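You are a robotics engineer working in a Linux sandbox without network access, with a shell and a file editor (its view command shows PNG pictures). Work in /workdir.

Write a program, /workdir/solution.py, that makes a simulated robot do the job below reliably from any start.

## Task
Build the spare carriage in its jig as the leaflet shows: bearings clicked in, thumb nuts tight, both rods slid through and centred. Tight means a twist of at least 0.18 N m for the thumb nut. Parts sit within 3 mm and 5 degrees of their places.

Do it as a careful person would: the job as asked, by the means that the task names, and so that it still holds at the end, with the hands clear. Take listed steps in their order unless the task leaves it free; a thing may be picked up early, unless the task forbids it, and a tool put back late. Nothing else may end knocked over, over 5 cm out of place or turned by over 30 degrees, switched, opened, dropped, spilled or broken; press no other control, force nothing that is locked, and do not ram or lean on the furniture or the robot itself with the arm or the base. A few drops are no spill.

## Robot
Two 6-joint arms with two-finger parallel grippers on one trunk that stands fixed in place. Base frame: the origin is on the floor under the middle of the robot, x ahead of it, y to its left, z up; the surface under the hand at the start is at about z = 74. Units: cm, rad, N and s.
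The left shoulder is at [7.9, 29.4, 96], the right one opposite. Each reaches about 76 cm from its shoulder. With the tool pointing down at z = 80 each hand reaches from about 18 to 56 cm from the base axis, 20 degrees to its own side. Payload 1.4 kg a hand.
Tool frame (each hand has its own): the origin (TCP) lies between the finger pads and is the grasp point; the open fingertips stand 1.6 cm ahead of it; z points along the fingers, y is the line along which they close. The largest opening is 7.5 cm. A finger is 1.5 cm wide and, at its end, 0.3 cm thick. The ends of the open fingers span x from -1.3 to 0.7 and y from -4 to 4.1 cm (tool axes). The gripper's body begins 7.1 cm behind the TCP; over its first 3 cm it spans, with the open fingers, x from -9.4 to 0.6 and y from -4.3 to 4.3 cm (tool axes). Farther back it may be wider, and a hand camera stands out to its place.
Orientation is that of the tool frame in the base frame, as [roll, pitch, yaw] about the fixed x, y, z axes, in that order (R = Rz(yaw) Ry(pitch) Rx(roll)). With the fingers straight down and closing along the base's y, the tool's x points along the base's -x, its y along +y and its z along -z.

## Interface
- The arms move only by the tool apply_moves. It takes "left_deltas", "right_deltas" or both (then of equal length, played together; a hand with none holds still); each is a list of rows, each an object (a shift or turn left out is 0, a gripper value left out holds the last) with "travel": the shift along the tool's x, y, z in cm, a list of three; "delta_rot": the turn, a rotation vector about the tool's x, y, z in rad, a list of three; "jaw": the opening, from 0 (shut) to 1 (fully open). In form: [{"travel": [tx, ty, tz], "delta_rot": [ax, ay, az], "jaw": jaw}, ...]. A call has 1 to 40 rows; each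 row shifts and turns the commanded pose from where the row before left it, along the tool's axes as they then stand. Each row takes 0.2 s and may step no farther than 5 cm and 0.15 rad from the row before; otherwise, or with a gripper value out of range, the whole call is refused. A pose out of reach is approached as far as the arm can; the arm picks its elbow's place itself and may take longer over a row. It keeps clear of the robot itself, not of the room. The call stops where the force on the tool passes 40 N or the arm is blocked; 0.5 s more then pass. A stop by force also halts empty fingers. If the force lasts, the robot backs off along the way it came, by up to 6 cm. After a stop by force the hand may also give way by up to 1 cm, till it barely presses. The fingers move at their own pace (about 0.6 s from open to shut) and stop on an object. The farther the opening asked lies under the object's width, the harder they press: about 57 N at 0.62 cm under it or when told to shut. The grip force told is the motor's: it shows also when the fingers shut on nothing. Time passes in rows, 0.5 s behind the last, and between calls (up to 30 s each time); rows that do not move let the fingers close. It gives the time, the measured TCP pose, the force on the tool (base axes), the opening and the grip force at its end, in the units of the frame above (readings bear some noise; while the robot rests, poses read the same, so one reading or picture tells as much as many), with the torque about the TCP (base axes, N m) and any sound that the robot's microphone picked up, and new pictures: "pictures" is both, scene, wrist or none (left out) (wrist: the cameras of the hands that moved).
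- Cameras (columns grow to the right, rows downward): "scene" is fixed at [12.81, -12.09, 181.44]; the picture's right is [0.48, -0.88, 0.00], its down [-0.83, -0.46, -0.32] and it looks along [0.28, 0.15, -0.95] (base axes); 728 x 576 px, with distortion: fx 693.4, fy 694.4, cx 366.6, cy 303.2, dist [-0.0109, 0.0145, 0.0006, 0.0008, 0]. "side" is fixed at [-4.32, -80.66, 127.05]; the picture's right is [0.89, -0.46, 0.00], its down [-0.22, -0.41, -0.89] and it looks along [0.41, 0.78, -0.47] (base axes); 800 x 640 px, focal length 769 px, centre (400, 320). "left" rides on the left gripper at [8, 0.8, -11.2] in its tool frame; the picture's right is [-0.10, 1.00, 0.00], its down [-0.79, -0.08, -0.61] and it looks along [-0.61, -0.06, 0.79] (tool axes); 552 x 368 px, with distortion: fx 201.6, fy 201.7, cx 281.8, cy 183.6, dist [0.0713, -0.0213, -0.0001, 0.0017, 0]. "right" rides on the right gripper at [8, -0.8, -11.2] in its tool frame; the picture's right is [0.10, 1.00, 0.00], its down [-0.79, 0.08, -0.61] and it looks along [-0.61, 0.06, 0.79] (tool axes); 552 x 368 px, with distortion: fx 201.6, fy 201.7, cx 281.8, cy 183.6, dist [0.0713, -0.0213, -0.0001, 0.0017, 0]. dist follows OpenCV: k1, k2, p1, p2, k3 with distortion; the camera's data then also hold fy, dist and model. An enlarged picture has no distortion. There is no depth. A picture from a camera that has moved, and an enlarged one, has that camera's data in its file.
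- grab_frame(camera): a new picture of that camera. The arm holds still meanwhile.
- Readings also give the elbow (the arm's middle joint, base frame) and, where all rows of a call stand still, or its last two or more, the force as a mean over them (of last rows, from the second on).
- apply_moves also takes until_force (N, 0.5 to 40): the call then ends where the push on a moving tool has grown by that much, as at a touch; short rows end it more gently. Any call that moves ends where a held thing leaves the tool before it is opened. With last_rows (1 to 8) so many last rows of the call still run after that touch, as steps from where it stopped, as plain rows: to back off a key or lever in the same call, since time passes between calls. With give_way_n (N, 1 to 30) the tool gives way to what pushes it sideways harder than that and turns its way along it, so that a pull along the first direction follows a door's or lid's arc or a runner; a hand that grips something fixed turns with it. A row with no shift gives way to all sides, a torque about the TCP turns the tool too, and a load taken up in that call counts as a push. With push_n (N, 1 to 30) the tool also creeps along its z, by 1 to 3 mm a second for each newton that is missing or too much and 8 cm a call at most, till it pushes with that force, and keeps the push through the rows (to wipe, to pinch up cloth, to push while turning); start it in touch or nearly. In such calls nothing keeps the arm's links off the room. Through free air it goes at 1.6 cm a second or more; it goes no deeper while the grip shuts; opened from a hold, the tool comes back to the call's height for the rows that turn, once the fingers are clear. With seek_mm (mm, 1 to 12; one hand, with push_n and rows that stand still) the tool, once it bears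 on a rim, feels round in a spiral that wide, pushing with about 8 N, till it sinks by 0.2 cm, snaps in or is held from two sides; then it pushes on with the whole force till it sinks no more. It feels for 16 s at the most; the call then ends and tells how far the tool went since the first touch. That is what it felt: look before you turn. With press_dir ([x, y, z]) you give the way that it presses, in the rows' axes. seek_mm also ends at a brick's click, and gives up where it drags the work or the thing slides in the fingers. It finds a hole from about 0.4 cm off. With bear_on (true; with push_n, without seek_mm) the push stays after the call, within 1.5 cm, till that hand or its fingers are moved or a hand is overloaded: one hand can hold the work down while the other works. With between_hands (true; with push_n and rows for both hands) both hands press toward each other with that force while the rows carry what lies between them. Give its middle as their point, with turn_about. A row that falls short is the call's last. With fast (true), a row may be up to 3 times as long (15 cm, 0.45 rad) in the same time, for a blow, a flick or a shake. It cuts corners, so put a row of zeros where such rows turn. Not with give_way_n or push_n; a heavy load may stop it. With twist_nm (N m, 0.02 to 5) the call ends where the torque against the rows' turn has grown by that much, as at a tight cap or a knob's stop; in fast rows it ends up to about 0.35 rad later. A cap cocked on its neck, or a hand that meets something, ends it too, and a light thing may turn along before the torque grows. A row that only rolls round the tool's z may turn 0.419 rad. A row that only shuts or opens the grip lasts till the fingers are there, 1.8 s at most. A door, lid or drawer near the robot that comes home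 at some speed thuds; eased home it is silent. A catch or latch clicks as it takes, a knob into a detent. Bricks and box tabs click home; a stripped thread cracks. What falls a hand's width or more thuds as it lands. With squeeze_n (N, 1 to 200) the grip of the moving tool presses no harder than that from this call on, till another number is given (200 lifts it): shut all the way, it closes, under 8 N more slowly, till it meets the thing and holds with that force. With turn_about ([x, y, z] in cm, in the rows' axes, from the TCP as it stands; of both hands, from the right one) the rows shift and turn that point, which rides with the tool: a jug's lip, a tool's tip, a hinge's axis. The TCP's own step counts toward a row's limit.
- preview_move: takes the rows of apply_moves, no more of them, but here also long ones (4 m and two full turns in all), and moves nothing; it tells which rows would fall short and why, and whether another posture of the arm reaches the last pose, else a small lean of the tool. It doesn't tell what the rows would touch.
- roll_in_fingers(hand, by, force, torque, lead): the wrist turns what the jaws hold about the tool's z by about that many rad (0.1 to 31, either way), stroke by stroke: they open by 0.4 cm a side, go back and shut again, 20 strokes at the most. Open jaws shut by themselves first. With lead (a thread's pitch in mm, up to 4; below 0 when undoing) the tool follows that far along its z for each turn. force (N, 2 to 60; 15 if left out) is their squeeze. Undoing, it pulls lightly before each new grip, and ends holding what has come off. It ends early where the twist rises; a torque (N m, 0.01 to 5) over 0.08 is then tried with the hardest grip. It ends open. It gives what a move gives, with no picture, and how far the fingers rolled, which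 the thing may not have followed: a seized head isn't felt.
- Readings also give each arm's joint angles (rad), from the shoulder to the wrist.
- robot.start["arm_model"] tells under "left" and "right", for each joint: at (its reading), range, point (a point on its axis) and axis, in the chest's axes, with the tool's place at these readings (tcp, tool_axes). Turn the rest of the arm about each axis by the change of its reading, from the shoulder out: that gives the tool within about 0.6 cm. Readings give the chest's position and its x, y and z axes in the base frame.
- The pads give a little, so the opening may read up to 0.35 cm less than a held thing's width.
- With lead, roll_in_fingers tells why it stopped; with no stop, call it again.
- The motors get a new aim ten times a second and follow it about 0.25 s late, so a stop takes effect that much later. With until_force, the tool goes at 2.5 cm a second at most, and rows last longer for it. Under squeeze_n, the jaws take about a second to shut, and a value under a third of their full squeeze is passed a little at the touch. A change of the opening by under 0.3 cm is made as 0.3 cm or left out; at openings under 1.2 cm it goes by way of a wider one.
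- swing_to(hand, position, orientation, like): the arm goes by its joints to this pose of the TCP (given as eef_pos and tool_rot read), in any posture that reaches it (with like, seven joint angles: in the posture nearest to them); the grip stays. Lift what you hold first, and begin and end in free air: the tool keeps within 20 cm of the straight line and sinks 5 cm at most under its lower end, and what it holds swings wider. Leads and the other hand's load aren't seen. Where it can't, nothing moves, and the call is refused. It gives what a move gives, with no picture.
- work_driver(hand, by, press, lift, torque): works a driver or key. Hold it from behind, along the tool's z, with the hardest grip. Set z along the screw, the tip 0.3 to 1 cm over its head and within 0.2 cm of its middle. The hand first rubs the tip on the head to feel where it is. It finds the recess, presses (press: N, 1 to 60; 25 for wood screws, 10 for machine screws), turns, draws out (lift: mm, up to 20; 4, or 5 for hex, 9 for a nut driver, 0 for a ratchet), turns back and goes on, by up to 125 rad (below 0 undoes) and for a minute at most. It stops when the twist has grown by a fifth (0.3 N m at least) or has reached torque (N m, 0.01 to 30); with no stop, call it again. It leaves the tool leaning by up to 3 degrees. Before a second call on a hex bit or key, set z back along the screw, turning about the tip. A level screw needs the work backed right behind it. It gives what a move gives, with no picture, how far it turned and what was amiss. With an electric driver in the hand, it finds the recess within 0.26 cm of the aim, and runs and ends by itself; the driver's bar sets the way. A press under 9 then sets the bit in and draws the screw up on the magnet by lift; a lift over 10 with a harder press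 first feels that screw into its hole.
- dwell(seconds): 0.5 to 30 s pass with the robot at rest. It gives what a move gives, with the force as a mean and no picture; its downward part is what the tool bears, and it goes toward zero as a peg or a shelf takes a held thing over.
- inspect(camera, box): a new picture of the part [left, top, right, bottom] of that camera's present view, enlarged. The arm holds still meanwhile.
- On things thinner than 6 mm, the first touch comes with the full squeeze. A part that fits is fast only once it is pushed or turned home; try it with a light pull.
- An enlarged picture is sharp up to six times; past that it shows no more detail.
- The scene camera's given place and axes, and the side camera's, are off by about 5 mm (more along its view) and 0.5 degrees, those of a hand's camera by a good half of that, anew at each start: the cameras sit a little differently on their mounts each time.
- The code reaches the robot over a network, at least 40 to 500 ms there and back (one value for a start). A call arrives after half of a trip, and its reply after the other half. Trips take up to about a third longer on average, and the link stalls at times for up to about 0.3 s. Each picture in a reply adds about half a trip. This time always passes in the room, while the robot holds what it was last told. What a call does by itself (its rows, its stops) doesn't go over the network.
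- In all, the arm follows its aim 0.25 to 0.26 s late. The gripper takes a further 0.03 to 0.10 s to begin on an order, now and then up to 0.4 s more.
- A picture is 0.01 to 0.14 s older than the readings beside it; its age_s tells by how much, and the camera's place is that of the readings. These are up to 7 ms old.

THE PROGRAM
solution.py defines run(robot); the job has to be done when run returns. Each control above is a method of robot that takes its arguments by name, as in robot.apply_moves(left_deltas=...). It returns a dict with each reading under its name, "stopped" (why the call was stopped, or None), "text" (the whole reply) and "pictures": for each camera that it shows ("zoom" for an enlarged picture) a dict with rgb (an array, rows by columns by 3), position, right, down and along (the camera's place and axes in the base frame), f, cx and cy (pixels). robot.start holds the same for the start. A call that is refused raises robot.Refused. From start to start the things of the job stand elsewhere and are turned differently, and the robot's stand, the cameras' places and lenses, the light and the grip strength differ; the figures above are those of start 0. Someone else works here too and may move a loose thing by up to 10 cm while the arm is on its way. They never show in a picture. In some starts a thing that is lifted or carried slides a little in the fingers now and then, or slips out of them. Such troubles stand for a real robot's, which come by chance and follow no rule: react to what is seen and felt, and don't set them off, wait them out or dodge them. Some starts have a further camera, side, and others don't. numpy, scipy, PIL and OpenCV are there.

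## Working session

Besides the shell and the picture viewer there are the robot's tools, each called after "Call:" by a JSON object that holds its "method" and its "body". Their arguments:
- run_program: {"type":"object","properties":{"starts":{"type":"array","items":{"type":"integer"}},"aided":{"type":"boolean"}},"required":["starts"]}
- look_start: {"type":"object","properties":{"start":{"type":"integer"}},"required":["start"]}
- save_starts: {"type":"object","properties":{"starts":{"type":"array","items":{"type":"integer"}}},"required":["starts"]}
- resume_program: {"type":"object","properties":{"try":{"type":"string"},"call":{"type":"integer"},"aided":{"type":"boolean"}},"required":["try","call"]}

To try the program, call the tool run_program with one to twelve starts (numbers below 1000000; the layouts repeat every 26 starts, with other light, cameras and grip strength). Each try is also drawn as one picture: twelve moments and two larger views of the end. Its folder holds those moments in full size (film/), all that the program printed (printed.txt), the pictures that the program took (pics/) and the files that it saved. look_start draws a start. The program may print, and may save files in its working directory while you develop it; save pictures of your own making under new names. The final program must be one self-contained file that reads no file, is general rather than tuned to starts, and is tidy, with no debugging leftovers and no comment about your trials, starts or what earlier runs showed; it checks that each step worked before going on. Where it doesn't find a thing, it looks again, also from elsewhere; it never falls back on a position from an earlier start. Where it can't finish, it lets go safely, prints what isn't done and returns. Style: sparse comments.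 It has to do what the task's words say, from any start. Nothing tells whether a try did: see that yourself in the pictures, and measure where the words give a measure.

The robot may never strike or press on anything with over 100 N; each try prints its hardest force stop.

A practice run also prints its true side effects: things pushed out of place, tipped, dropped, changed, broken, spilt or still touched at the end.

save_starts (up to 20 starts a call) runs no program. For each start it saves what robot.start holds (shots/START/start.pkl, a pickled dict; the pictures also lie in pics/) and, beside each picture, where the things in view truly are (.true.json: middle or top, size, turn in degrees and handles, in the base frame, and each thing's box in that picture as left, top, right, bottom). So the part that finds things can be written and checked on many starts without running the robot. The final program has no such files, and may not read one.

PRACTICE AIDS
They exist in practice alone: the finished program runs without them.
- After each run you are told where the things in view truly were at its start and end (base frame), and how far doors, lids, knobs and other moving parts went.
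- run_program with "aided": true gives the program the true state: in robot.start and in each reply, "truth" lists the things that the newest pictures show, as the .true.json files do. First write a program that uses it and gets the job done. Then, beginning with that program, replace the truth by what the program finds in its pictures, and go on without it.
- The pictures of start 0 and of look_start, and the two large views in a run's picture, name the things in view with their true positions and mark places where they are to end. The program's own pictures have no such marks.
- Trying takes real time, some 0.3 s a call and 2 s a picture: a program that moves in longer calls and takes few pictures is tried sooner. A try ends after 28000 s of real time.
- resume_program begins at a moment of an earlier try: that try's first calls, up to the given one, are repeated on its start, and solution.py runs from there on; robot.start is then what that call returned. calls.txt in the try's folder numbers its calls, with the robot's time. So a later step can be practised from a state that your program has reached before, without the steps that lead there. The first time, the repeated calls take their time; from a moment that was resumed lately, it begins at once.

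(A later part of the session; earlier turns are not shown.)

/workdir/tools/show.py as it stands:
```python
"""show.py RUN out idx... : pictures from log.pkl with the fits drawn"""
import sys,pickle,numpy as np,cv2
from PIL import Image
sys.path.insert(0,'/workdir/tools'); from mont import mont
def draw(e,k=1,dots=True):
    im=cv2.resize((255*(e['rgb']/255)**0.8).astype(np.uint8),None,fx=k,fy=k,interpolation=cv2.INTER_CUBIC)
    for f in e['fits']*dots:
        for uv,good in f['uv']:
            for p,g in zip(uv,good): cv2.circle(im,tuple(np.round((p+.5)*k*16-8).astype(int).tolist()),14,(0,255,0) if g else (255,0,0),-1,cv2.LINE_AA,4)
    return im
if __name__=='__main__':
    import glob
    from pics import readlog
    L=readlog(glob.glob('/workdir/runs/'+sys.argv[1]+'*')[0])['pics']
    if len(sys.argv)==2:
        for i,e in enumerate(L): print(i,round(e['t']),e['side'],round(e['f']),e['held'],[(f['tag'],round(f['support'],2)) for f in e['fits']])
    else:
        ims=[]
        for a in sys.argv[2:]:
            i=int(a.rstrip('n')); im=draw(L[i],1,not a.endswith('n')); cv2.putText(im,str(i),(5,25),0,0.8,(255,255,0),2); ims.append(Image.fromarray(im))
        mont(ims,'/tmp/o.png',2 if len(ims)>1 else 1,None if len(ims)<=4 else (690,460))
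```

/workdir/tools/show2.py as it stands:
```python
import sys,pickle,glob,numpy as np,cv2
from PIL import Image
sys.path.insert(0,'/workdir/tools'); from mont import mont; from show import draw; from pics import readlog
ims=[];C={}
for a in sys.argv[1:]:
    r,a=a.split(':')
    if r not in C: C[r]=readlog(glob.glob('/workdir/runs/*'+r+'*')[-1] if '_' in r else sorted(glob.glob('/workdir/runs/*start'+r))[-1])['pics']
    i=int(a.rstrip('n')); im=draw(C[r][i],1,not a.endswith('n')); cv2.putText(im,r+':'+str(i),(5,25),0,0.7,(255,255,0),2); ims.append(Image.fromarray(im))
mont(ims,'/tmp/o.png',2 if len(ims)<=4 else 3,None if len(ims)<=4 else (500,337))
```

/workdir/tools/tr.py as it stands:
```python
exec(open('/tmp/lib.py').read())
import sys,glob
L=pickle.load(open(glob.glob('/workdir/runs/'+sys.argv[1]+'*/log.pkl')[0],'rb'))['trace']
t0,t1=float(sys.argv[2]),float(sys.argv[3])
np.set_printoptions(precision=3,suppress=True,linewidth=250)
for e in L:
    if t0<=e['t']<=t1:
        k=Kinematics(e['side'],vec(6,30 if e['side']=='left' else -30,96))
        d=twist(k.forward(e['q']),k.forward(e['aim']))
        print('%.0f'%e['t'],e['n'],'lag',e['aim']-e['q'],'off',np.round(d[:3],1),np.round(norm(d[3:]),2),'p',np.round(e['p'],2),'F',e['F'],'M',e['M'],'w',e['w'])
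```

```bash
cd /workdir && python tools/show2.py 5201:134 5201:136 5201:137 5201:138n; python tools/tr.py 023_start5201 704 725
```

```text
704 3 lag [-0.012 -0.05   0.015 -0.031 -0.021 -0.016] off [ 1.  -0.2  3. ] 0.06 p [ 55.97 -10.81  82.69] F [10.9, -10.6, -2.5] M [0.09, 0.05, 0.11] w 2.48
706 3 lag [-0.01  -0.052  0.022 -0.037  0.001 -0.014] off [1. 0. 3.] 0.06 p [ 56.32 -10.84  83.05] F [7.4, -6.6, -2.3] M [0.06, 0.11, 0.07] w 2.48
707 2 lag [-0.011 -0.046  0.011 -0.028  0.001 -0.001] off [1.1 0.  2.9] 0.06 p [ 56.4  -10.9   82.72] F [11.4, -11.2, -2.3] M [0.08, 0.09, -0.02] w 2.48
708 2 lag [-0.004 -0.006  0.018 -0.034  0.002 -0.017] off [0.4 0.1 0.2] 0.02 p [ 56.44 -10.93  82.74] F [2.8, -1.8, -0.4] M [0.04, 0.11, 0.02] w 2.48
709 2 lag [-0.003 -0.004  0.019 -0.036  0.001 -0.016] off [0.4 0.1 0. ] 0.02 p [ 56.43 -10.91  82.73] F [0.9, -1.5, 0.6] M [0.01, 0.12, -0.01] w 2.48
710 2 lag [-0.002 -0.004  0.019 -0.037  0.003 -0.001] off [ 0.3 -0.1  0. ] 0.02 p [ 56.45 -10.92  82.74] F [1.3, -1.6, 0.1] M [0.07, 0.12, 0.0] w 2.48
712 2 lag [-0.001 -0.002  0.018 -0.035  0.002 -0.001] off [ 0.3 -0.1 -0.1] 0.02 p [ 56.46 -10.93  82.7 ] F [3.9, -1.8, 0.7] M [0.06, 0.1, 0.0] w 2.48
714 8 lag [-0.01   0.038  0.011  0.001  0.001  0.013] off [-0.3  1.1 -2.9] 0.05 p [ 56.88 -11.2   81.86] F [-0.6, -0.8, 3.0] M [0.13, 0.09, -0.05] w 2.48
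717 11 lag [ 0.01  -0.036  0.031  0.062 -0.02   0.001] off [-1.6  0.2  0.2] 0.06 p [ 56.69 -11.21  81.78] F [14.3, -11.6, -1.5] M [0.08, -0.06, 0.02] w 2.48
720 11 lag [-0.014  0.06  -0.011  0.09  -0.01  -0.014] off [-1.7  1.9 -4.4] 0.13 p [ 56.95 -11.08  81.71] F [-10.3, 4.2, 3.6] M [-0.01, -0.08, 0.1] w 2.48
721 3 lag [-0.001  0.005 -0.005  0.006  0.002  0.001] off [-0.   0.1 -0.2] 0.01 p [ 56.93 -11.1   81.66] F [6.8, -4.2, 0.6] M [0.13, 0.09, 0.04] w 2.48
722 1 lag [-0.001  0.004 -0.004  0.006  0.002  0.001] off [-0.   0.1 -0.2] 0.01 p [ 56.93 -11.11  81.68] F [4.6, -3.0, -0.1] M [0.0, 0.02, 0.02] w 3.4
724 7 lag [-0.001 -0.051 -0.003  0.014  0.003 -0.001] off [ 0.3 -0.   3.2] 0.04 p [ 56.99 -11.15  85.72] F [2.6, -2.2, -3.1] M [-0.08, -0.07, 0.01] w 3.4
```

View /tmp/o.png

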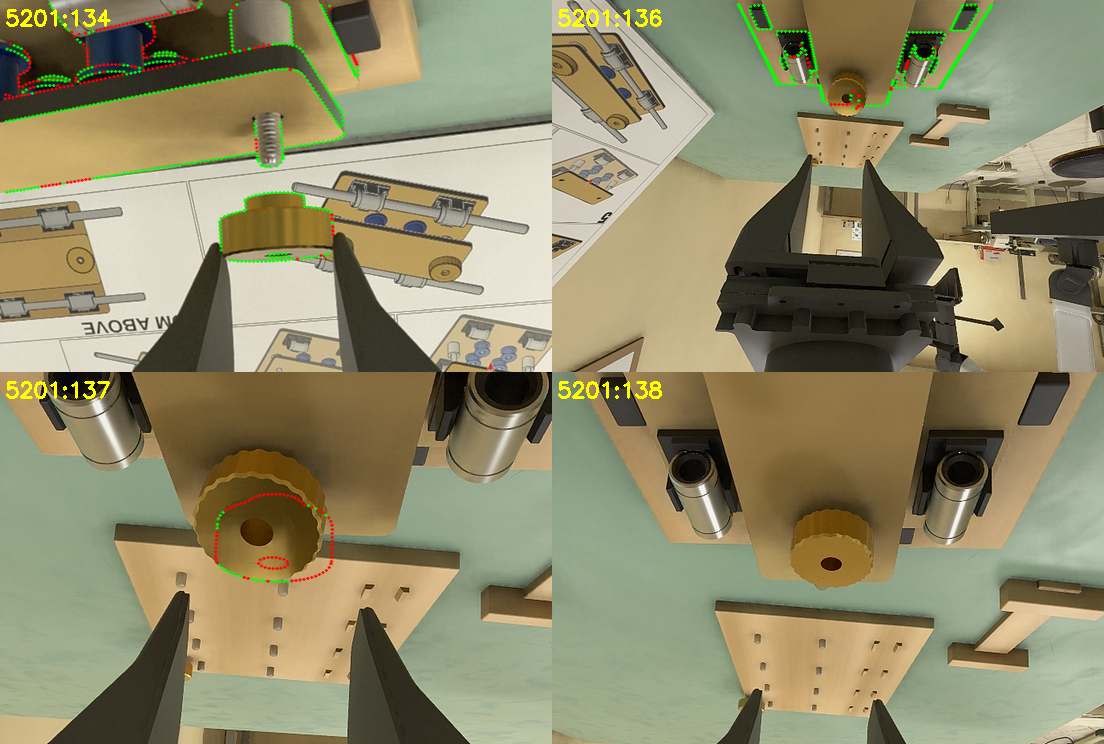

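```bash
cd /workdir && grep -v "travel" runs/023_start5214/log.txt | awk '$1>=80 && $1<=680' | grep -v "sight\|part [isn]\|seen [isn]\|register\|refit" | cut -c1-180 | head -150
```

```text
    91 c53   seen bearing [40.88 -9.95 74.75] [-0.64  0.77  0.  ] [ 0.63  0.96 78.    1.69]
    91 c53 plan bearing [40.88 -9.95 74.75] [-0.64  0.77  0.  ] right margin 1.00 merit 2.23 z [ 0.44  0.37 -0.82] y [-0.64  0.77  0.  ]
    94 c56 measure bearing 0.82 178 [ 0.2   0.27 -0.13] [-0.7   0.72  0.  ]
   102 c62 at grip [0.35 0.2  0.11]
   103 c63 shut 2.36 of 2.40
   105 c65 held bearing 0.89 145 3 [-0.18  0.04 -0.12  0.45 -6.55  0.66] w 2.36
   105 c65 CHECKPOINT held call 65
   110 c68 held bearing 0.77 150 1 [ 0.11 -0.02 -0.18 -0.78  4.01 -0.5 ] w 2.36
   112 c71 held bearing 0.83 131 1 [ 0.01 -0.   -0.01 -0.08 -0.49  0.01] w 2.36
   112 c71 line up [-0.4  -0.19 -2.01]
   114 c74 held bearing 0.76 156 1 [ 0.    0.    0.01 -0.03 -6.32 -0.2 ] w 2.36
   114 c74 line up [ 0.03  0.05 -0.79]
   121 c80 on clip [-0.05 -0.03 -0.29]
   125 c82 CHECKPOINT let go call 82
   125 c83 seen at bearing [0.76 0.48] 154 [ 0.18  0.01 -0.01 -0.17  0.14  0.58]
   125 c83 click right 40.00 62.95
   135 c91 press 6  [-0.38 -0.21 -0.34] [-2.2, 0.5, 8.5] [-0.01  0.06  0.04  0.06 -0.02  0.  ]
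   136 c92 press 14  [-0.24 -0.14 -0.08] [-3.1, 0.1, 18.1] [-0.01  0.12  0.07  0.12 -0.04  0.  ]
   138 c93    text right stopped in row 4 (right hand): the arm was blocked (hand on something outside); the commanded pose is now the measured one
   142 c97 seen at bearing [0.55 0.47] 133 [ 0.05  0.11 -0.01  1.98 -0.33 -0.26]
   142 c97 click right 40.00 62.95
   150 c104 press 6  [-0.12 -0.02 -0.21] [-4.5, -0.6, 9.4] [-0.01  0.07  0.04  0.06 -0.02  0.  ]
   152 c105    text right heard: snap
   152 c105 press 14 snap [0.08 0.02 0.04] [0.3, 2.4, 19.8] [-0.01  0.12  0.06  0.11 -0.04  0.  ]
   155 c107 CHECKPOINT bearing call 107
   155 c107 plan bearing [45.17 15.79 74.75] [-0.95  0.32  0.  ] right margin 1.00 merit 2.33 z [ 0.23  0.66 -0.72] y [-0.95  0.32  0.  ]
   160 c109   seen bearing [45.08 16.25 74.75] [-0.94  0.35 -0.  ] [  0.72   0.93 116.     1.75]
   160 c109   seen bearing [39.67 17.29 74.83] [ 0.03  1.   -0.07] [  0.74   0.66 169.     1.55]
   160 c109 plan bearing [45.08 16.25 74.75] [-0.94  0.35 -0.  ] right margin 1.00 merit 2.31 z [ 0.24  0.65 -0.72] y [-0.94  0.35  0.  ]
   164 c112 measure bearing 0.41 189 [-0.03  0.05  0.05] [-0.95  0.31  0.08]
   166 c113 plan bearing [39.67 17.29 74.83] [ 0.03  1.   -0.07] right margin 1.00 merit 2.13 z [ 0.76  0.11 -0.64] y [-0.14  0.99  0.  ]
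   171 c115   seen bearing [46.04 16.1  74.75] [-0.94  0.33 -0.  ] [  0.71   0.68 155.     1.35]
   171 c115   seen bearing [40.73 17.35 74.9 ] [ 0.41  0.9  -0.13] [  0.64   0.47 154.     1.26]
   171 c115 plan bearing [40.73 17.35 74.9 ] [ 0.41  0.9  -0.13] right margin None merit 2.87 z [ 0.27  0.59 -0.77] y [-0.91  0.41  0.  ]
   177 c117   seen bearing [45.27 16.35 74.75] [-0.93  0.36 -0.  ] [  0.73   0.9  120.     1.73]
   177 c117   seen bearing [39.84 17.72 74.75] [ 0.05  1.   -0.  ] [  0.67   0.66 157.     1.48]
   177 c117   seen bearing [40.01 16.3  74.97] [ 0.03  0.98 -0.2 ] [  0.67   0.31 150.     1.14]
   177 c117 plan bearing [39.84 17.72 74.75] [ 0.05  1.   -0.  ] right margin 1.00 merit 1.16 z [ 0.78  0.09 -0.62] y [-0.12  0.99  0.  ]
   182 c119   seen bearing [41.46 17.29 74.75] [0.05 1.   0.  ] [  0.62   0.89 123.     1.6 ]
   182 c119   seen bearing [46.35 16.2  74.75] [-0.95  0.32 -0.  ] [  0.68   0.66 153.     1.4 ]
   182 c119 plan bearing [41.46 17.29 74.75] [0.05 1.   0.  ] right margin 1.00 merit 1.99 z [ 0.78  0.1  -0.62] y [-0.12  0.99  0.  ]
   186 c122 measure bearing 0.75 142 [ 0.3   0.19 -0.13] [0.   1.   0.03]
   192 c127 at grip [-0.07 -0.2  -0.29]
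   194 c129 shut 0.00 of 2.40
   197 c131 plan bearing [41.76 17.47 74.75] [0. 1. 0.] right margin 1.00 merit 2.04 z [ 0.79 -0.   -0.62] y [0. 1. 0.]
   200 c134   seen bearing [46.25 16.1  74.75] [-0.94  0.34  0.  ] [  0.69   0.64 115.     1.39]
   200 c134   seen bearing [41.46 16.19 74.75] [-0.39  0.92  0.  ] [  0.68   0.25 119.     1.08]
   200 c134 plan bearing [41.46 16.19 74.75] [-0.39  0.92  0.  ] right margin 1.00 merit 1.98 z [ 0.7   0.3  -0.64] y [-0.39  0.92  0.  ]
   204 c136   seen bearing [39.93 16.3  74.75] [ 0.08  1.   -0.  ] [  0.67   0.79 165.     1.6 ]
   204 c136   seen bearing [45.82 16.23 74.75] [-0.94  0.34 -0.  ] [  0.68   0.72 162.     1.41]
   204 c136 plan bearing [39.93 16.3  74.75] [ 0.08  1.   -0.  ] right margin 1.00 merit 1.76 z [ 0.73  0.07 -0.68] y [-0.09  1.    0.  ]
   208 c139 measure bearing 0.82 148 [0.14 0.02 0.47] [0.07 1.   0.01]
   213 c143 at grip [-0.07 -0.11 -0.04]
   214 c144 shut 2.36 of 2.40
   216 c146 held bearing 0.74 149 9 [-0.4  -0.03  0.46 -1.29  0.18  1.03] w 2.36
   216 c146 CHECKPOINT held call 146
   223 c149 held bearing 0.72 151 1 [ 0.06  0.01  0.12  0.4   6.51 -2.  ] w 2.36
   225 c152 held bearing 0.69 144 1 [-0.18 -0.01  0.07 -0.65 -4.    0.81] w 2.36
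   225 c152 line up [-0.23  0.1  -1.7 ]
   231 c157 on clip [ 0.04  0.03 -0.37]
   233 c160 held bearing 0.76 135 1 [-0.03  0.    0.06 -0.23 -2.   -0.08] w 2.36
   233 c160 line up [-0.29 -0.04 -1.19]
   239 c165 on clip [ 0.04  0.03 -0.3 ]
   241 c168 held bearing 0.70 131 9 [-0.32 -0.01  0.45 -0.07 -4.66  0.07] w 2.36
   241 c168 line up [-0.42  0.07 -0.56]
   244 c172 held bearing 0.61 135 1 [ 0.06 -0.01  0.02  0.02  4.16 -0.18] w 2.36
   244 c172 line up [ 0.2  -0.03 -0.98]
   254 c181 on clip [ 0.07  0.08 -0.02]
   258 c183 CHECKPOINT let go call 183
   258 c184 seen at bearing [0.24 0.06] 120 [-0.05  0.04 -0.02 -0.71  0.15 -1.04]
   258 c184 click right 35.00 60.72
   265 c190 press 6  [0.23 0.06 0.51] [0.6, 0.8, 6.9] [-0.    0.06  0.04  0.05 -0.01  0.  ]
   267 c191 press 14  [-0.06  0.17  1.31] [1.0, 0.5, 14.0] [-0.01  0.1   0.06  0.12 -0.02  0.  ]
   268 c192 press 16  [-0.06  0.19  1.4 ] [-2.3, 0.6, 18.8] [-0.01  0.13  0.07  0.1  -0.03  0.  ]
   270 c193 press 18  [-0.    0.18  1.51] [-2.1, 1.3, 22.1] [-0.01  0.15  0.07  0.11 -0.03  0.  ]
   271 c194 press 20  [0.13 0.22 1.7 ] [-4.1, 0.1, 24.1] [-0.01  0.16  0.08  0.11 -0.03  0.  ]
   273 c195    text right stopped in row 4 (right hand): the arm was blocked (hand on something outside); the commanded pose is now the measured one
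   277 c199 seen at bearing [0.13 0.11] 93 [-0.03  0.11 -0.02  0.12  0.02 -0.11]
   277 c199 click right 35.00 60.72
   284 c205 press 6  [0.23 0.11 0.52] [1.1, 0.4, 7.6] [-0.    0.06  0.03  0.06 -0.01  0.  ]
   286 c206 press 14  [-0.03  0.19  1.31] [0.0, -0.1, 13.0] [-0.01  0.1   0.06  0.11 -0.02  0.  ]
   287 c207 press 16  [-0.07  0.23  1.41] [0.1, 1.4, 19.5] [-0.01  0.13  0.07  0.1  -0.03  0.  ]
   289 c208 press 18  [0.01 0.25 1.54] [-1.8, 1.5, 22.1] [-0.01  0.15  0.07  0.11 -0.03  0.  ]
   290 c209 press 20  [0.18 0.31 1.79] [0.3, 1.4, 24.2] [-0.01  0.16  0.08  0.12 -0.03  0.  ]
   292 c210    text right stopped in row 4 (right hand): the arm was blocked (hand on something outside); the commanded pose is now the measured one
   296 c213 NOT DONE bearing
   296 c213 plan bearing [ 61.66 -14.48  77.35] [-0.  1.  0.] right margin 1.00 merit 1.93 z [ 0.64  0.   -0.77] y [-0.  1.  0.]
   298 c215 glimpse 0.87 842 [-0.05  0.02 -0.01]
   298 c216 measure bearing 0.34 116 [-0.06  0.09 -0.21] [-0.06  1.    0.05]
   298 c217 glimpse 0.91 486 [ 0.   -0.03 -0.01]
   298 c217 plan bearing [70.39 26.04 74.75] [-0.69  0.72  0.  ] left margin None merit 3.36 z [ 0.64 -0.46 -0.62] y [0.59 0.81 0.  ]
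   311 c221   seen bearing [70.3  25.94 74.75] [-0.7   0.71  0.  ] [  0.83   0.79 144.     1.68]
   311 c221 plan bearing [70.3  25.94 74.75] [-0.7   0.71  0.  ] left margin None merit 3.37 z [ 0.64 -0.45 -0.62] y [0.58 0.82 0.  ]
   315 c224 measure bearing 0.60 254 [-0.08 -0.08 -0.23] [-0.71  0.71  0.04]
   322 c230 at grip [ 0.1  -0.01  0.03]
   323 c231 shut 1.37 of 1.50
   325 c233 held bearing 0.48 220 27 [ 0.35  0.04 -0.04  0.39 14.23  0.61] w 1.37
   325 c233 stage [44.96 -4.9  76.33] [0.01 0.94 0.33]
   340 c240 plan bearing [44.97 -5.42 74.75] [0.01 1.   0.  ] right margin 1.00 merit 2.33 z [ 0.64 -0.01 -0.77] y [0.01 1.   0.  ]
   354 c244 glimpse 0.69 116 [ 0.73 -0.01 -0.2 ]
   354 c244   seen bearing [44.81 -5.47 74.85] [-0.11  0.99  0.09] [ 0.67  0.89 82.    1.66]
   354 c244 plan bearing [44.81 -5.47 74.85] [-0.11  0.99  0.09] right margin 1.00 merit 2.28 z [ 0.57  0.06 -0.82] y [-0.11  0.99  0.  ]
   358 c247 measure bearing 0.84 139 [-0.17 -0.03 -0.03] [-0.04  1.    0.03]
   361 c249 at grip [-0.03 -0.02 -0.1 ]
   362 c250 shut 2.36 of 2.40
   364 c252 held bearing 0.89 155 1 [ 0.2   0.01 -0.47  0.49 -0.43  1.06] w 2.36
   364 c252 CHECKPOINT held call 252
   368 c255 held bearing 0.88 143 1 [-0.02  0.    0.03  0.61  3.95  0.49] w 2.36
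   370 c258 held bearing 0.94 119 1 [-0.03 -0.    0.04  1.04 -1.42  0.57] w 2.36
   370 c258 line up [-0.06  0.11 -1.73]
   379 c265 on clip [-0.06 -0.01 -0.12]
   382 c267 CHECKPOINT let go call 267
   382 c268 seen at bearing [0.7  0.58] 88 [ 0.   -0.05  0.   -0.58 -0.18 -0.66]
   382 c268 click right 35.00 60.72
   393 c277 press 6  [ 0.04  0.05 -0.08] [0.2, -0.1, 9.5] [-0.    0.07  0.03  0.05 -0.01  0.  ]
   395 c278 press 14  [0.12 0.07 0.14] [-3.2, 1.3, 18.1] [-0.01  0.12  0.06  0.09 -0.02  0.  ]
   396 c279    text right heard: snap
   396 c279 press 16 snap [0.15 0.08 0.21] [-2.3, 1.8, 20.1] [-0.01  0.13  0.07  0.1  -0.03  0.  ]
   399 c281 CHECKPOINT bearing call 281
   399 c281 plan bearing [45.82 16.23 74.75] [-0.94  0.34 -0.  ] right margin 1.00 merit 2.38 z [ 0.25  0.69 -0.68] y [-0.94  0.34  0.  ]
   405 c283   seen bearing [45.02 16.32 74.75] [-0.95  0.33 -0.  ] [  0.67   0.63 132.     1.4 ]
   405 c283 plan bearing [45.02 16.32 74.75] [-0.95  0.33 -0.  ] right margin 1.00 merit 2.36 z [ 0.24  0.69 -0.68] y [-0.95  0.33  0.  ]
   409 c286 measure bearing 0.41 166 [-0.07 -0.02  0.21] [-0.94  0.34  0.  ]
   411 c287 plan bearing [45.02 16.32 74.75] [-0.95  0.33 -0.  ] right margin 1.00 merit 2.36 z [ 0.23  0.66 -0.72] y [-0.95  0.33  0.  ]
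   413 c289   seen bearing [44.95 16.28 74.75] [-0.94  0.35 -0.  ] [  0.73   0.92 129.     1.75]
   413 c289 plan bearing [44.95 16.28 74.75] [-0.94  0.35 -0.  ] right margin 1.00 merit 2.36 z [ 0.24  0.65 -0.72] y [-0.94  0.35  0.  ]
   416 c292 measure bearing 0.32 177 [-0.07 -0.07  0.01] [-0.95  0.31  0.06]
   451 c315 part bearing [45.13 15.94 74.75] [-0.95  0.32 -0.  ] 2.02
   451 c315 part bearing [40.81 -0.06 74.88] [-0.26  0.96  0.11] 1.23
   486 c337 part bearing [45.13 15.9  74.75] [-0.94  0.33  0.  ] 1.98
   486 c337 part bearing [40.79  0.66 74.88] [-0.34  0.93 -0.12] 1.22
   530 c365 part bearing [45.13 15.9  74.75] [-0.94  0.33  0.  ] 1.98
   530 c365 part bearing [40.79  0.66 74.88] [-0.34  0.93 -0.12] 1.22
   530 c365 plan bearing [45.13 15.9  74.75] [-0.94  0.33  0.  ] right margin 1.00 merit 2.38 z [ 0.23  0.66 -0.72] y [-0.94  0.33  0.  ]
   544 c367   seen bearing [45.   16.26 74.75] [-0.92  0.4  -0.  ] [ 0.7   0.96 95.    1.76]
   544 c367 plan bearing [45.   16.26 74.75] [-0.92  0.4  -0.  ] right margin 1.00 merit 2.33 z [ 0.28  0.64 -0.72] y [-0.92  0.4   0.  ]
   547 c370 measure bearing 0.43 202 [-0.03 -0.13  0.16] [-0.93  0.37 -0.06]
   549 c371 plan bearing [45.   16.26 74.75] [-0.92  0.4  -0.  ] right margin 1.00 merit 2.38 z [ 0.28  0.64 -0.72] y [-0.92  0.4   0.  ]
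   552 c373   seen bearing [44.96 16.28 74.75] [-0.93  0.36 -0.  ] [  0.73   0.91 133.     1.74]
   552 c373 plan bearing [44.96 16.28 74.75] [-0.93  0.36 -0.  ] right margin 1.00 merit 2.34 z [ 0.25  0.65 -0.72] y [-0.93  0.36  0.  ]
   555 c376 measure bearing 0.47 175 [0.05 0.03 0.02] [-0.93  0.36  0.07]
   557 c377 plan bearing [44.96 16.28 74.75] [-0.93  0.36 -0.  ] right margin 1.00 merit 2.38 z [ 0.25  0.65 -0.72] y [-0.93  0.36  0.  ]
   559 c379   seen bearing [44.91 16.29 74.75] [-0.94  0.34  0.  ] [  0.72   0.9  135.     1.72]
   559 c379 plan bearing [44.91 16.29 74.75] [-0.94  0.34  0.  ] right margin 1.00 merit 2.36 z [ 0.24  0.65 -0.72] y [-0.94  0.34  0.  ]
   562 c382 measure bearing 0.40 187 [-0.08 -0.22 -0.23] [-0.96  0.27  0.03]
   597 c405 part bearing [44.95 15.88 74.75] [-0.95  0.32  0.  ] 1.83
   641 c433 part bearing [44.67 16.5  74.75] [-0.93  0.37  0.  ] 1.91
   641 c433 plan bearing [44.67 16.5  74.75] [-0.93  0.37  0.  ] right margin 1.00 merit 2.38 z [ 0.26  0.65 -0.72] y [-0.93  0.37  0.  ]
   654 c435   seen bearing [44.99 16.31 74.75] [-0.95  0.31  0.  ] [ 0.72  0.74 91.    1.55]
   654 c435 plan bearing [44.99 16.31 74.75] [-0.95  0.31  0.  ] right margin 1.00 merit 2.30 z [ 0.21  0.66 -0.72] y [-0.95  0.31  0.  ]
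```

```bash
cd /workdir && python tools/show.py 023_start5214 | awk '$2>=158 && $2<=260' | tr '\n' ';'; cat src/b_vision.py
```

```text
38 160 right 610 None [('refit', 0.78), ('seen', 0.93), ('seen', 0.66)];39 164 right 1215 None [('measure', 0.41)];40 171 right 641 None [('refit', 0.9), ('seen', 0.68), ('seen', 0.47)];41 177 right 642 None [('refit', 0.91), ('seen', 0.9), ('seen', 0.66), ('seen', 0.31)];42 182 right 670 None [('seen', 0.89), ('seen', 0.66)];43 186 right 1215 None [('measure', 0.75)];44 200 right 655 None [('refit', 0.97), ('seen', 0.64), ('seen', 0.25)];45 204 right 617 None [('refit', 0.85), ('seen', 0.79), ('seen', 0.72)];46 208 right 1216 None [('measure', 0.82)];47 216 right 1214 bearing [('held', 0.74)];48 223 right 288 bearing [('sight', 0.91)];49 223 right 1214 bearing [('held', 0.72)];50 225 right 1214 bearing [('held', 0.69), ('reg', 0.88)];51 225 right 346 bearing [('reg', 0.88)];52 233 right 1214 bearing [('held', 0.76), ('reg', 0.86)];53 233 right 342 bearing [('reg', 0.86)];54 241 right 1214 bearing [('held', 0.7), ('reg', 0.86)];55 241 right 347 bearing [('reg', 0.86)];56 244 right 1213 bearing [('held', 0.61), ('reg', 0.88)];57 244 right 352 bearing [('reg', 0.88)];58 258 right 1218 None [('seated', 0.24)];59 260 right 271 None [('sight', 0.91)];

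# ---------------------------------------------------------------- pictures and model fitting

ANY, DARK, GOLD, WOOD, STEEL, BLUE, WHITE, BRASS, SKIP = range(9)
TINT = {DARK: (40, 38, 40), GOLD: (200, 160, 80), WOOD: (200, 150, 95), BLUE: (25, 55, 130),
        WHITE: (200, 195, 180), BRASS: (170, 120, 30), ANY: (130, 150, 115)}


def contrast_table():
    """For two materials, the colour change expected across their border (zero: any change)."""
    table = np.zeros((9, 9, 3), np.float32)
    for a in TINT:
        for b in TINT:
            if a != b and (DARK in (a, b) or not {a, b} & {BRASS, WHITE}):
                table[a, b] = unit(vec(*TINT[b]) - vec(*TINT[a]))
    return table


CONTRAST = contrast_table()


class Picture:
    """An undistorted picture; pose is the camera's (x right, y down, z along the view)."""

    def __init__(self, data):
        self.f, self.c = float(data["f"]), vec(data["cx"], data["cy"])
        rgb = data["rgb"]
        self.h, self.w = rgb.shape[:2]
        if "dist" in data:
            K = np.array([[self.f, 0, self.c[0]], [0, data["fy"], self.c[1]], [0, 0, 1]])
            rgb = cv2.undistort(rgb, K, np.asarray(data["dist"], float), None,
                                np.array([[self.f, 0, self.c[0]], [0, self.f, self.c[1]], [0, 0, 1]]))
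        self.rgb = rgb.astype(np.float32)
        u, _, v = np.linalg.svd(np.array([data["right"], data["down"], data["along"]], float).T)
        self.pose = Pose(u @ v, data["position"])
        self.blurred = {}

    def smooth(self, sigma):
        if sigma not in self.blurred:
            self.blurred[sigma] = cv2.GaussianBlur(self.rgb, (0, 0), sigma)
        return self.blurred[sigma]

    def pixel(self, local):
        return self.f * local[..., :2] / np.maximum(local[..., 2:], 0.5) + self.c

    def project(self, points):
        return self.pixel(self.pose.inv()(points))

    def rays(self, uv):
        n = (np.asarray(uv, float) - self.c) / self.f
        return np.concatenate([n, np.ones_like(n[..., :1])], -1)

    def on_level(self, uv, z):
        d = self.rays(uv) @ self.pose.R.T
        return self.pose.p + d * ((z - self.pose.p[2]) / np.minimum(d[..., 2:], -1e-3))

    def inside(self, uv, margin=0):
        return np.all((uv >= margin) & (uv <= vec(self.w, self.h) - 1 - margin), -1)


def sample(image, uv):
    uv = np.asarray(uv, np.float32)
    flat = uv.reshape(len(uv), -1, 2)
    out = cv2.remap(image, flat[..., 0], flat[..., 1], cv2.INTER_LINEAR, borderMode=cv2.BORDER_REPLICATE)
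    return out.reshape(uv.shape[:-1] + image.shape[2:])


class Solid:
    """A convex solid between two rings of corners."""

    def __init__(self, low, high, side, cap=None, creased=False):
        n = len(low)
        self.corners = np.vstack([low, high]).astype(float)
        self.creased = creased
        c, i = self.corners, np.arange(n)
        j = (i + 1) % n
        cap_normal = lambda r: np.cross(r - r.mean(0), np.roll(r, -1, 0) - r.mean(0)).sum(0)
        normals = np.vstack([np.cross(c[j + n] - c[i], c[i + n] - c[j]), cap_normal(c[:n]), cap_normal(c[n:])])
        normals /= np.linalg.norm(normals, axis=1)[:, None]
        middles = np.vstack([(c[i] + c[j] + c[i + n] + c[j + n]) / 4, c[:n].mean(0), c[n:].mean(0)])
        normals *= np.sign(np.sum(normals * (middles - c.mean(0)), 1))[:, None]
        self.normals, self.offsets = normals, np.sum(normals * middles, 1)
        self.material = np.array([side] * n + [side if cap is None else cap] * 2)
        self.edges = np.vstack([np.c_[i, j, i, i * 0 + n], np.c_[i + n, j + n, i, i * 0 + n + 1],
                                np.c_[j, j + n, i, j]])

    def placed(self, pose):
        other = copy.copy(self)
        other.corners, other.normals = pose(self.corners), self.normals @ pose.R.T
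        other.offsets = self.offsets + other.normals @ pose.p
        return other

    def hit(self, eye, rays):
        slope = rays @ self.normals.T
        t = (self.offsets - self.normals @ eye) / np.where(np.abs(slope) < 1e-9, 1e-9, slope)
        enter = np.where(slope < 0, t, -np.inf)
        face = enter.argmax(1)
        near = enter[np.arange(len(rays)), face]
        far = np.where(slope >= 0, t, np.inf).min(1)
        return np.where((near < far) & (near > 0), near, np.inf), self.material[face]


def prism(outline, z0, z1, side, cap=None, **kw):
    outline = np.asarray(outline, float)
    return Solid(np.c_[outline, np.full(len(outline), z0)], np.c_[outline, np.full(len(outline), z1)], side, cap, **kw)


def oblong(x, y, hx, hy, radius=0.0):
    signs = ((1, 1), (-1, 1), (-1, -1), (1, -1))
    steps = np.linspace(0, math.pi / 2, 4) if radius else [0]
    return np.array([(x + sx * (hx - radius) + radius * math.cos(a + k * math.pi / 2),
                      y + sy * (hy - radius) + radius * math.sin(a + k * math.pi / 2))
                     for k, (sx, sy) in enumerate(signs) for a in steps])


def ring(radius, z, n=32, x=0.0, y=0.0):
    a = np.arange(n) * 2 * math.pi / n
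    r = radius * 2 / (1 + math.cos(math.pi / n))
    return np.c_[x + r * np.cos(a), y + r * np.sin(a), np.full(n, z)]


def cylinder(radius, z0, z1, side, cap=None, n=32, x=0.0, y=0.0, top=None, **kw):
    return Solid(ring(radius, z0, n, x, y), ring(top or radius, z1, n, x, y), side, cap, **kw)


def cast(pic, scene, uv):
    """Depth and material seen at these pixels; scene lists (solids, pose in the camera's axes)."""
    depth, material = np.full(len(uv), np.inf), np.full(len(uv), ANY)
    rays = pic.rays(uv)
    for solids, pose in scene:
        eye = pose.inv().p
        for s in solids:
            local = pose(s.corners)
            if local[:, 2].max() < 0.5:
                continue
            px = pic.pixel(local)
            lo, hi = px.min(0), px.max(0)
            near = np.flatnonzero((uv[:, 0] >= lo[0]) & (uv[:, 0] <= hi[0]) & (uv[:, 1] >= lo[1]) & (uv[:, 1] <= hi[1]))
            if len(near):
                t, m = s.hit(eye, rays[near] @ pose.R)
                nearer = t < depth[near]
                depth[near[nearer]], material[near[nearer]] = t[nearer], m[nearer]
    return depth, material


class Outline:
    """Points on the borders of a body that a picture should show."""

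    def __init__(self, pic, solids, pose, others=(), spacing=4.0, clear=2.5, margin=3):
        eye = pose.inv().p
        a, b, inward, crease = [], [], [], []
        for s in solids:
            front = s.normals @ eye > s.offsets
            v0, v1, f0, f1 = s.edges.T
            rim = front[f0] != front[f1]
            fold = front[f0] & front[f1] & (f1 >= len(s.normals) - 2)
            fold &= (s.material[f0] != s.material[f1]) | s.creased
            keep = (rim | fold) & (s.material[0] != SKIP)
            a.append(s.corners[v0[keep]])
            b.append(s.corners[v1[keep]])
            inward.append(np.tile(s.corners.mean(0), (keep.sum(), 1)))
            crease.append(np.full(keep.sum(), s.creased))
        a, b, inward, crease = map(np.concatenate, (a, b, inward, crease))
        pa, pb = pic.pixel(pose(a)), pic.pixel(pose(b))
        length = np.minimum(np.linalg.norm(pb - pa, axis=1), 2000)
        start = np.r_[0, np.cumsum(length)]
        s = np.arange(spacing / 2, start[-1], spacing)
        e = np.searchsorted(start, s, "right") - 1
        points = a[e] + (b - a)[e] * ((s - start[e]) / length[e])[:, None]
        local = pose(points)
        uv = pic.pixel(local)
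        ok = pic.inside(uv, margin) & (local[:, 2] > 2)
        e, points, local, uv = e[ok], points[ok], local[ok], uv[ok]
        t = pic.pixel(local + 1e-3 * (b - a)[e] @ pose.R.T) - uv
        n = np.c_[t[:, 1], -t[:, 0]] / np.maximum(np.linalg.norm(t, axis=1), 1e-12)[:, None]
        n *= np.where(np.sum(n * (pic.pixel(pose(inward[e])) - uv), 1) > 0, -1, 1)[:, None]
        offsets = vec(-clear, -0.3, 0.3, clear)
        depth, m = cast(pic, [(solids, pose), *others], (uv + offsets[:, None, None] * n).reshape(-1, 2))
        depth, m = depth.reshape(4, -1), m.reshape(4, -1)
        slack = 0.2 + 4 * local[:, 2] / pic.f
        ok = (np.minimum(depth[1], depth[2]) > local[:, 2] - slack) & (np.minimum(depth[1], depth[2]) < local[:, 2] + 1)
        ok &= (m[1] != m[2]) | crease[e]
        ok &= (m[0] == m[1]) & (m[2] == m[3]) & (m[1] != SKIP) & (m[2] != SKIP)
        ok &= ~(np.isin(m[1], (GOLD, WOOD)) & np.isin(m[2], (GOLD, WOOD)))
        self.pic, self.points, self.normals = pic, points[ok], n[ok]
        self.inner, self.outer = m[1][ok], m[2][ok]

    def keep(self, mask):
        self.points, self.normals, self.inner, self.outer = (
            x[mask] for x in (self.points, self.normals, self.inner, self.outer))
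        return self

    def response(self, uv, steps, sigma):
        """Strength of the expected kind of edge at steps along the normals."""
        image, n = self.pic.smooth(sigma), self.normals[:, None]
        at = uv[:, None] + steps[None, :, None] * n
        slope = (sample(image, at + sigma * n) - sample(image, at - sigma * n))
        expected = CONTRAST[self.inner, self.outer]
        size = np.linalg.norm(slope, axis=2)
        along = np.einsum("nsc,nc->ns", slope, expected)
        return np.where(expected.any(1)[:, None], np.maximum(along, 0), size) * self.pic.inside(at, 1)

    def search(self, pose, reach):
        """The nearest strong edge along each normal, and how far it is to be trusted."""
        uv = self.pic.pixel(pose(self.points))
        step = max(0.5, reach / 12)
        steps = np.arange(-reach - step, reach + 1.5 * step, step)
        r = self.response(uv, steps, 1.0 if reach < 8 else 1.8)
        peak = (r[:, 1:-1] >= r[:, :-2]) & (r[:, 1:-1] > r[:, 2:])
        merit = np.sqrt(r[:, 1:-1]) * peak * np.exp(-0.5 * (steps[1:-1] / reach) ** 2)
        k, i = merit.argmax(1) + 1, np.arange(len(uv))
        left, mid, right = r[i, k - 1], r[i, k], r[i, k + 1]
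        shift = steps[k] + step * np.clip(0.5 * (right - left) / np.maximum(2 * mid - left - right, 1e-6), -1, 1)
        trust = np.clip((mid - 4) / 20, 0, 1) * (merit.max(1) > 0)
        return uv + shift[:, None] * self.normals, trust


def stiffness(shift, turn, axes=np.eye(3)):
    """Information matrix of a pose from its spreads (cm, rad) along the columns of axes."""
    W = np.zeros((6, 6))
    W[:3, :3] = axes @ np.diag(np.ones(3) / np.square(shift)) @ axes.T
    W[3:, 3:] = axes @ np.diag(np.ones(3) / np.square(turn)) @ axes.T
    return W


class Fit:
    """Fits a body's pose (camera axes) to the edges in pictures taken from one place."""

    def __init__(self, pics, solids, pose, firmness, others=(), reaches=(10, 5, 2.5), prior=None,
                 choose=None, spacing=4.0):
        prior = prior or pose
        self.pose, self.support, self.count, self.information = pose, 0.0, 0, firmness
        for reach in reaches:
            self.outlines = [Outline(p, solids, self.pose, others, spacing) for p in pics]
            self.outlines = [o for o in (o.keep(choose(o)) if choose else o for o in self.outlines) if len(o.points)]
            if not self.outlines:
                self.support, self.count = 0.0, 0
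                return
            for _ in range(2):
                self.settle([o.search(self.pose, reach) for o in self.outlines], reach, prior, firmness)

    def settle(self, found, reach, prior, firmness):
        trust = np.concatenate([t for _, t in found])
        self.count = len(trust)
        for scale in np.geomspace(reach, max(1.0, reach / 2.5), 4):
            rows, misses = [], []
            for o, (target, _) in zip(self.outlines, found):
                X = self.pose(o.points)
                g = o.pic.f / X[:, 2:] * np.c_[o.normals, -np.sum(o.normals * X[:, :2], 1) / X[:, 2]]
                rows.append(np.c_[g, np.cross(X - self.pose.p, g)])
                misses.append(np.sum((target - o.pic.pixel(X)) * o.normals, 1))
            J, self.miss = np.vstack(rows), np.concatenate(misses)
            self.weight = trust / (1 + (self.miss / scale) ** 2) ** 2
            w = self.weight / (0.25 * scale ** 2 * (1 + self.count / 40))
            self.information = J.T @ (J * w[:, None]) + firmness
            pull = np.r_[prior.p - self.pose.p, rotvec(prior.R @ self.pose.R.T)]
            d = np.linalg.solve(self.information, J.T @ (w * self.miss) + firmness @ pull)
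            self.pose = Pose(rot(d[3:]) @ self.pose.R, self.pose.p + d[:3])
        self.good = (np.abs(self.miss) < 1.3) & (trust > 0.2)
        self.support = float(self.good.mean())


def slide(pic, solids, pose, others, span, choose=None, turns=(0.0,)):
    """Coarse search: turns the camera, by up to span pixels, till the body's outline lies on edges."""
    k = max(1, int(round(span / 24)))
    image = cv2.resize(pic.smooth(0.8 * k), None, fx=1 / k, fy=1 / k, interpolation=cv2.INTER_AREA)
    gx, gy = (cv2.Sobel(image, cv2.CV_32F, dx, 1 - dx, scale=0.25) for dx in (1, 0))
    m = int(span / k) + 1
    pad = lambda g: np.pad(g, ((3 * m, 3 * m), (3 * m, 3 * m), (0, 0)))
    gx, gy = pad(gx), pad(gy)
    o = Outline(pic, solids, pose, others, 5.0, clear=1.0, margin=-span)
    o.keep(choose(o) if choose else np.ones(len(o.points), bool))
    if len(o.points) < 8:
        return pose
    o.keep(np.linspace(0, len(o.points) - 1, min(len(o.points), 220)).astype(int))
    expected = CONTRAST[o.inner, o.outer].astype(float)
    best, middle = (-1.0, pose), unit(pose(o.points).mean(0))
    d = np.arange(-m, m + 1)
    nearness = np.exp(-0.25 * (d[:, None] ** 2 + d ** 2) / m ** 2)
    for turn in turns:
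        turned = pose.turned(turn * middle, np.zeros(3))
        at = np.round((pic.pixel(turned(o.points)) + 0.5) / k - 0.5).astype(int) + 3 * m
        at = np.clip(at, m, np.array(gx.shape[1::-1]) - m - 1)
        total = np.zeros((2 * m + 1, 2 * m + 1))
        for (u, v), n, e in zip(at, o.normals, expected):
            window = np.s_[v - m:v + m + 1, u - m:u + m + 1]
            g = n[0] * gx[window] + n[1] * gy[window]
            total += np.minimum(np.maximum(g @ e, 0) if e.any() else np.linalg.norm(g, axis=2), 40)
        total = cv2.GaussianBlur(total, (0, 0), 0.8) * nearness
        v, u = np.unravel_index(total.argmax(), total.shape)
        if total[v, u] > best[0]:
            aim = unit(pic.rays(pic.pixel(middle * 10) + k * vec(u - m, v - m)))
            best = total[v, u], turned.turned(np.cross(middle, aim), np.zeros(3))
    return best[1]
```

```bash
cd /workdir && python tools/show2.py 5214:39 5214:40 5214:43 5214:47 5214:52 5214:54 5214:56 5214:58 5214:44
```

```text
(no output)
```

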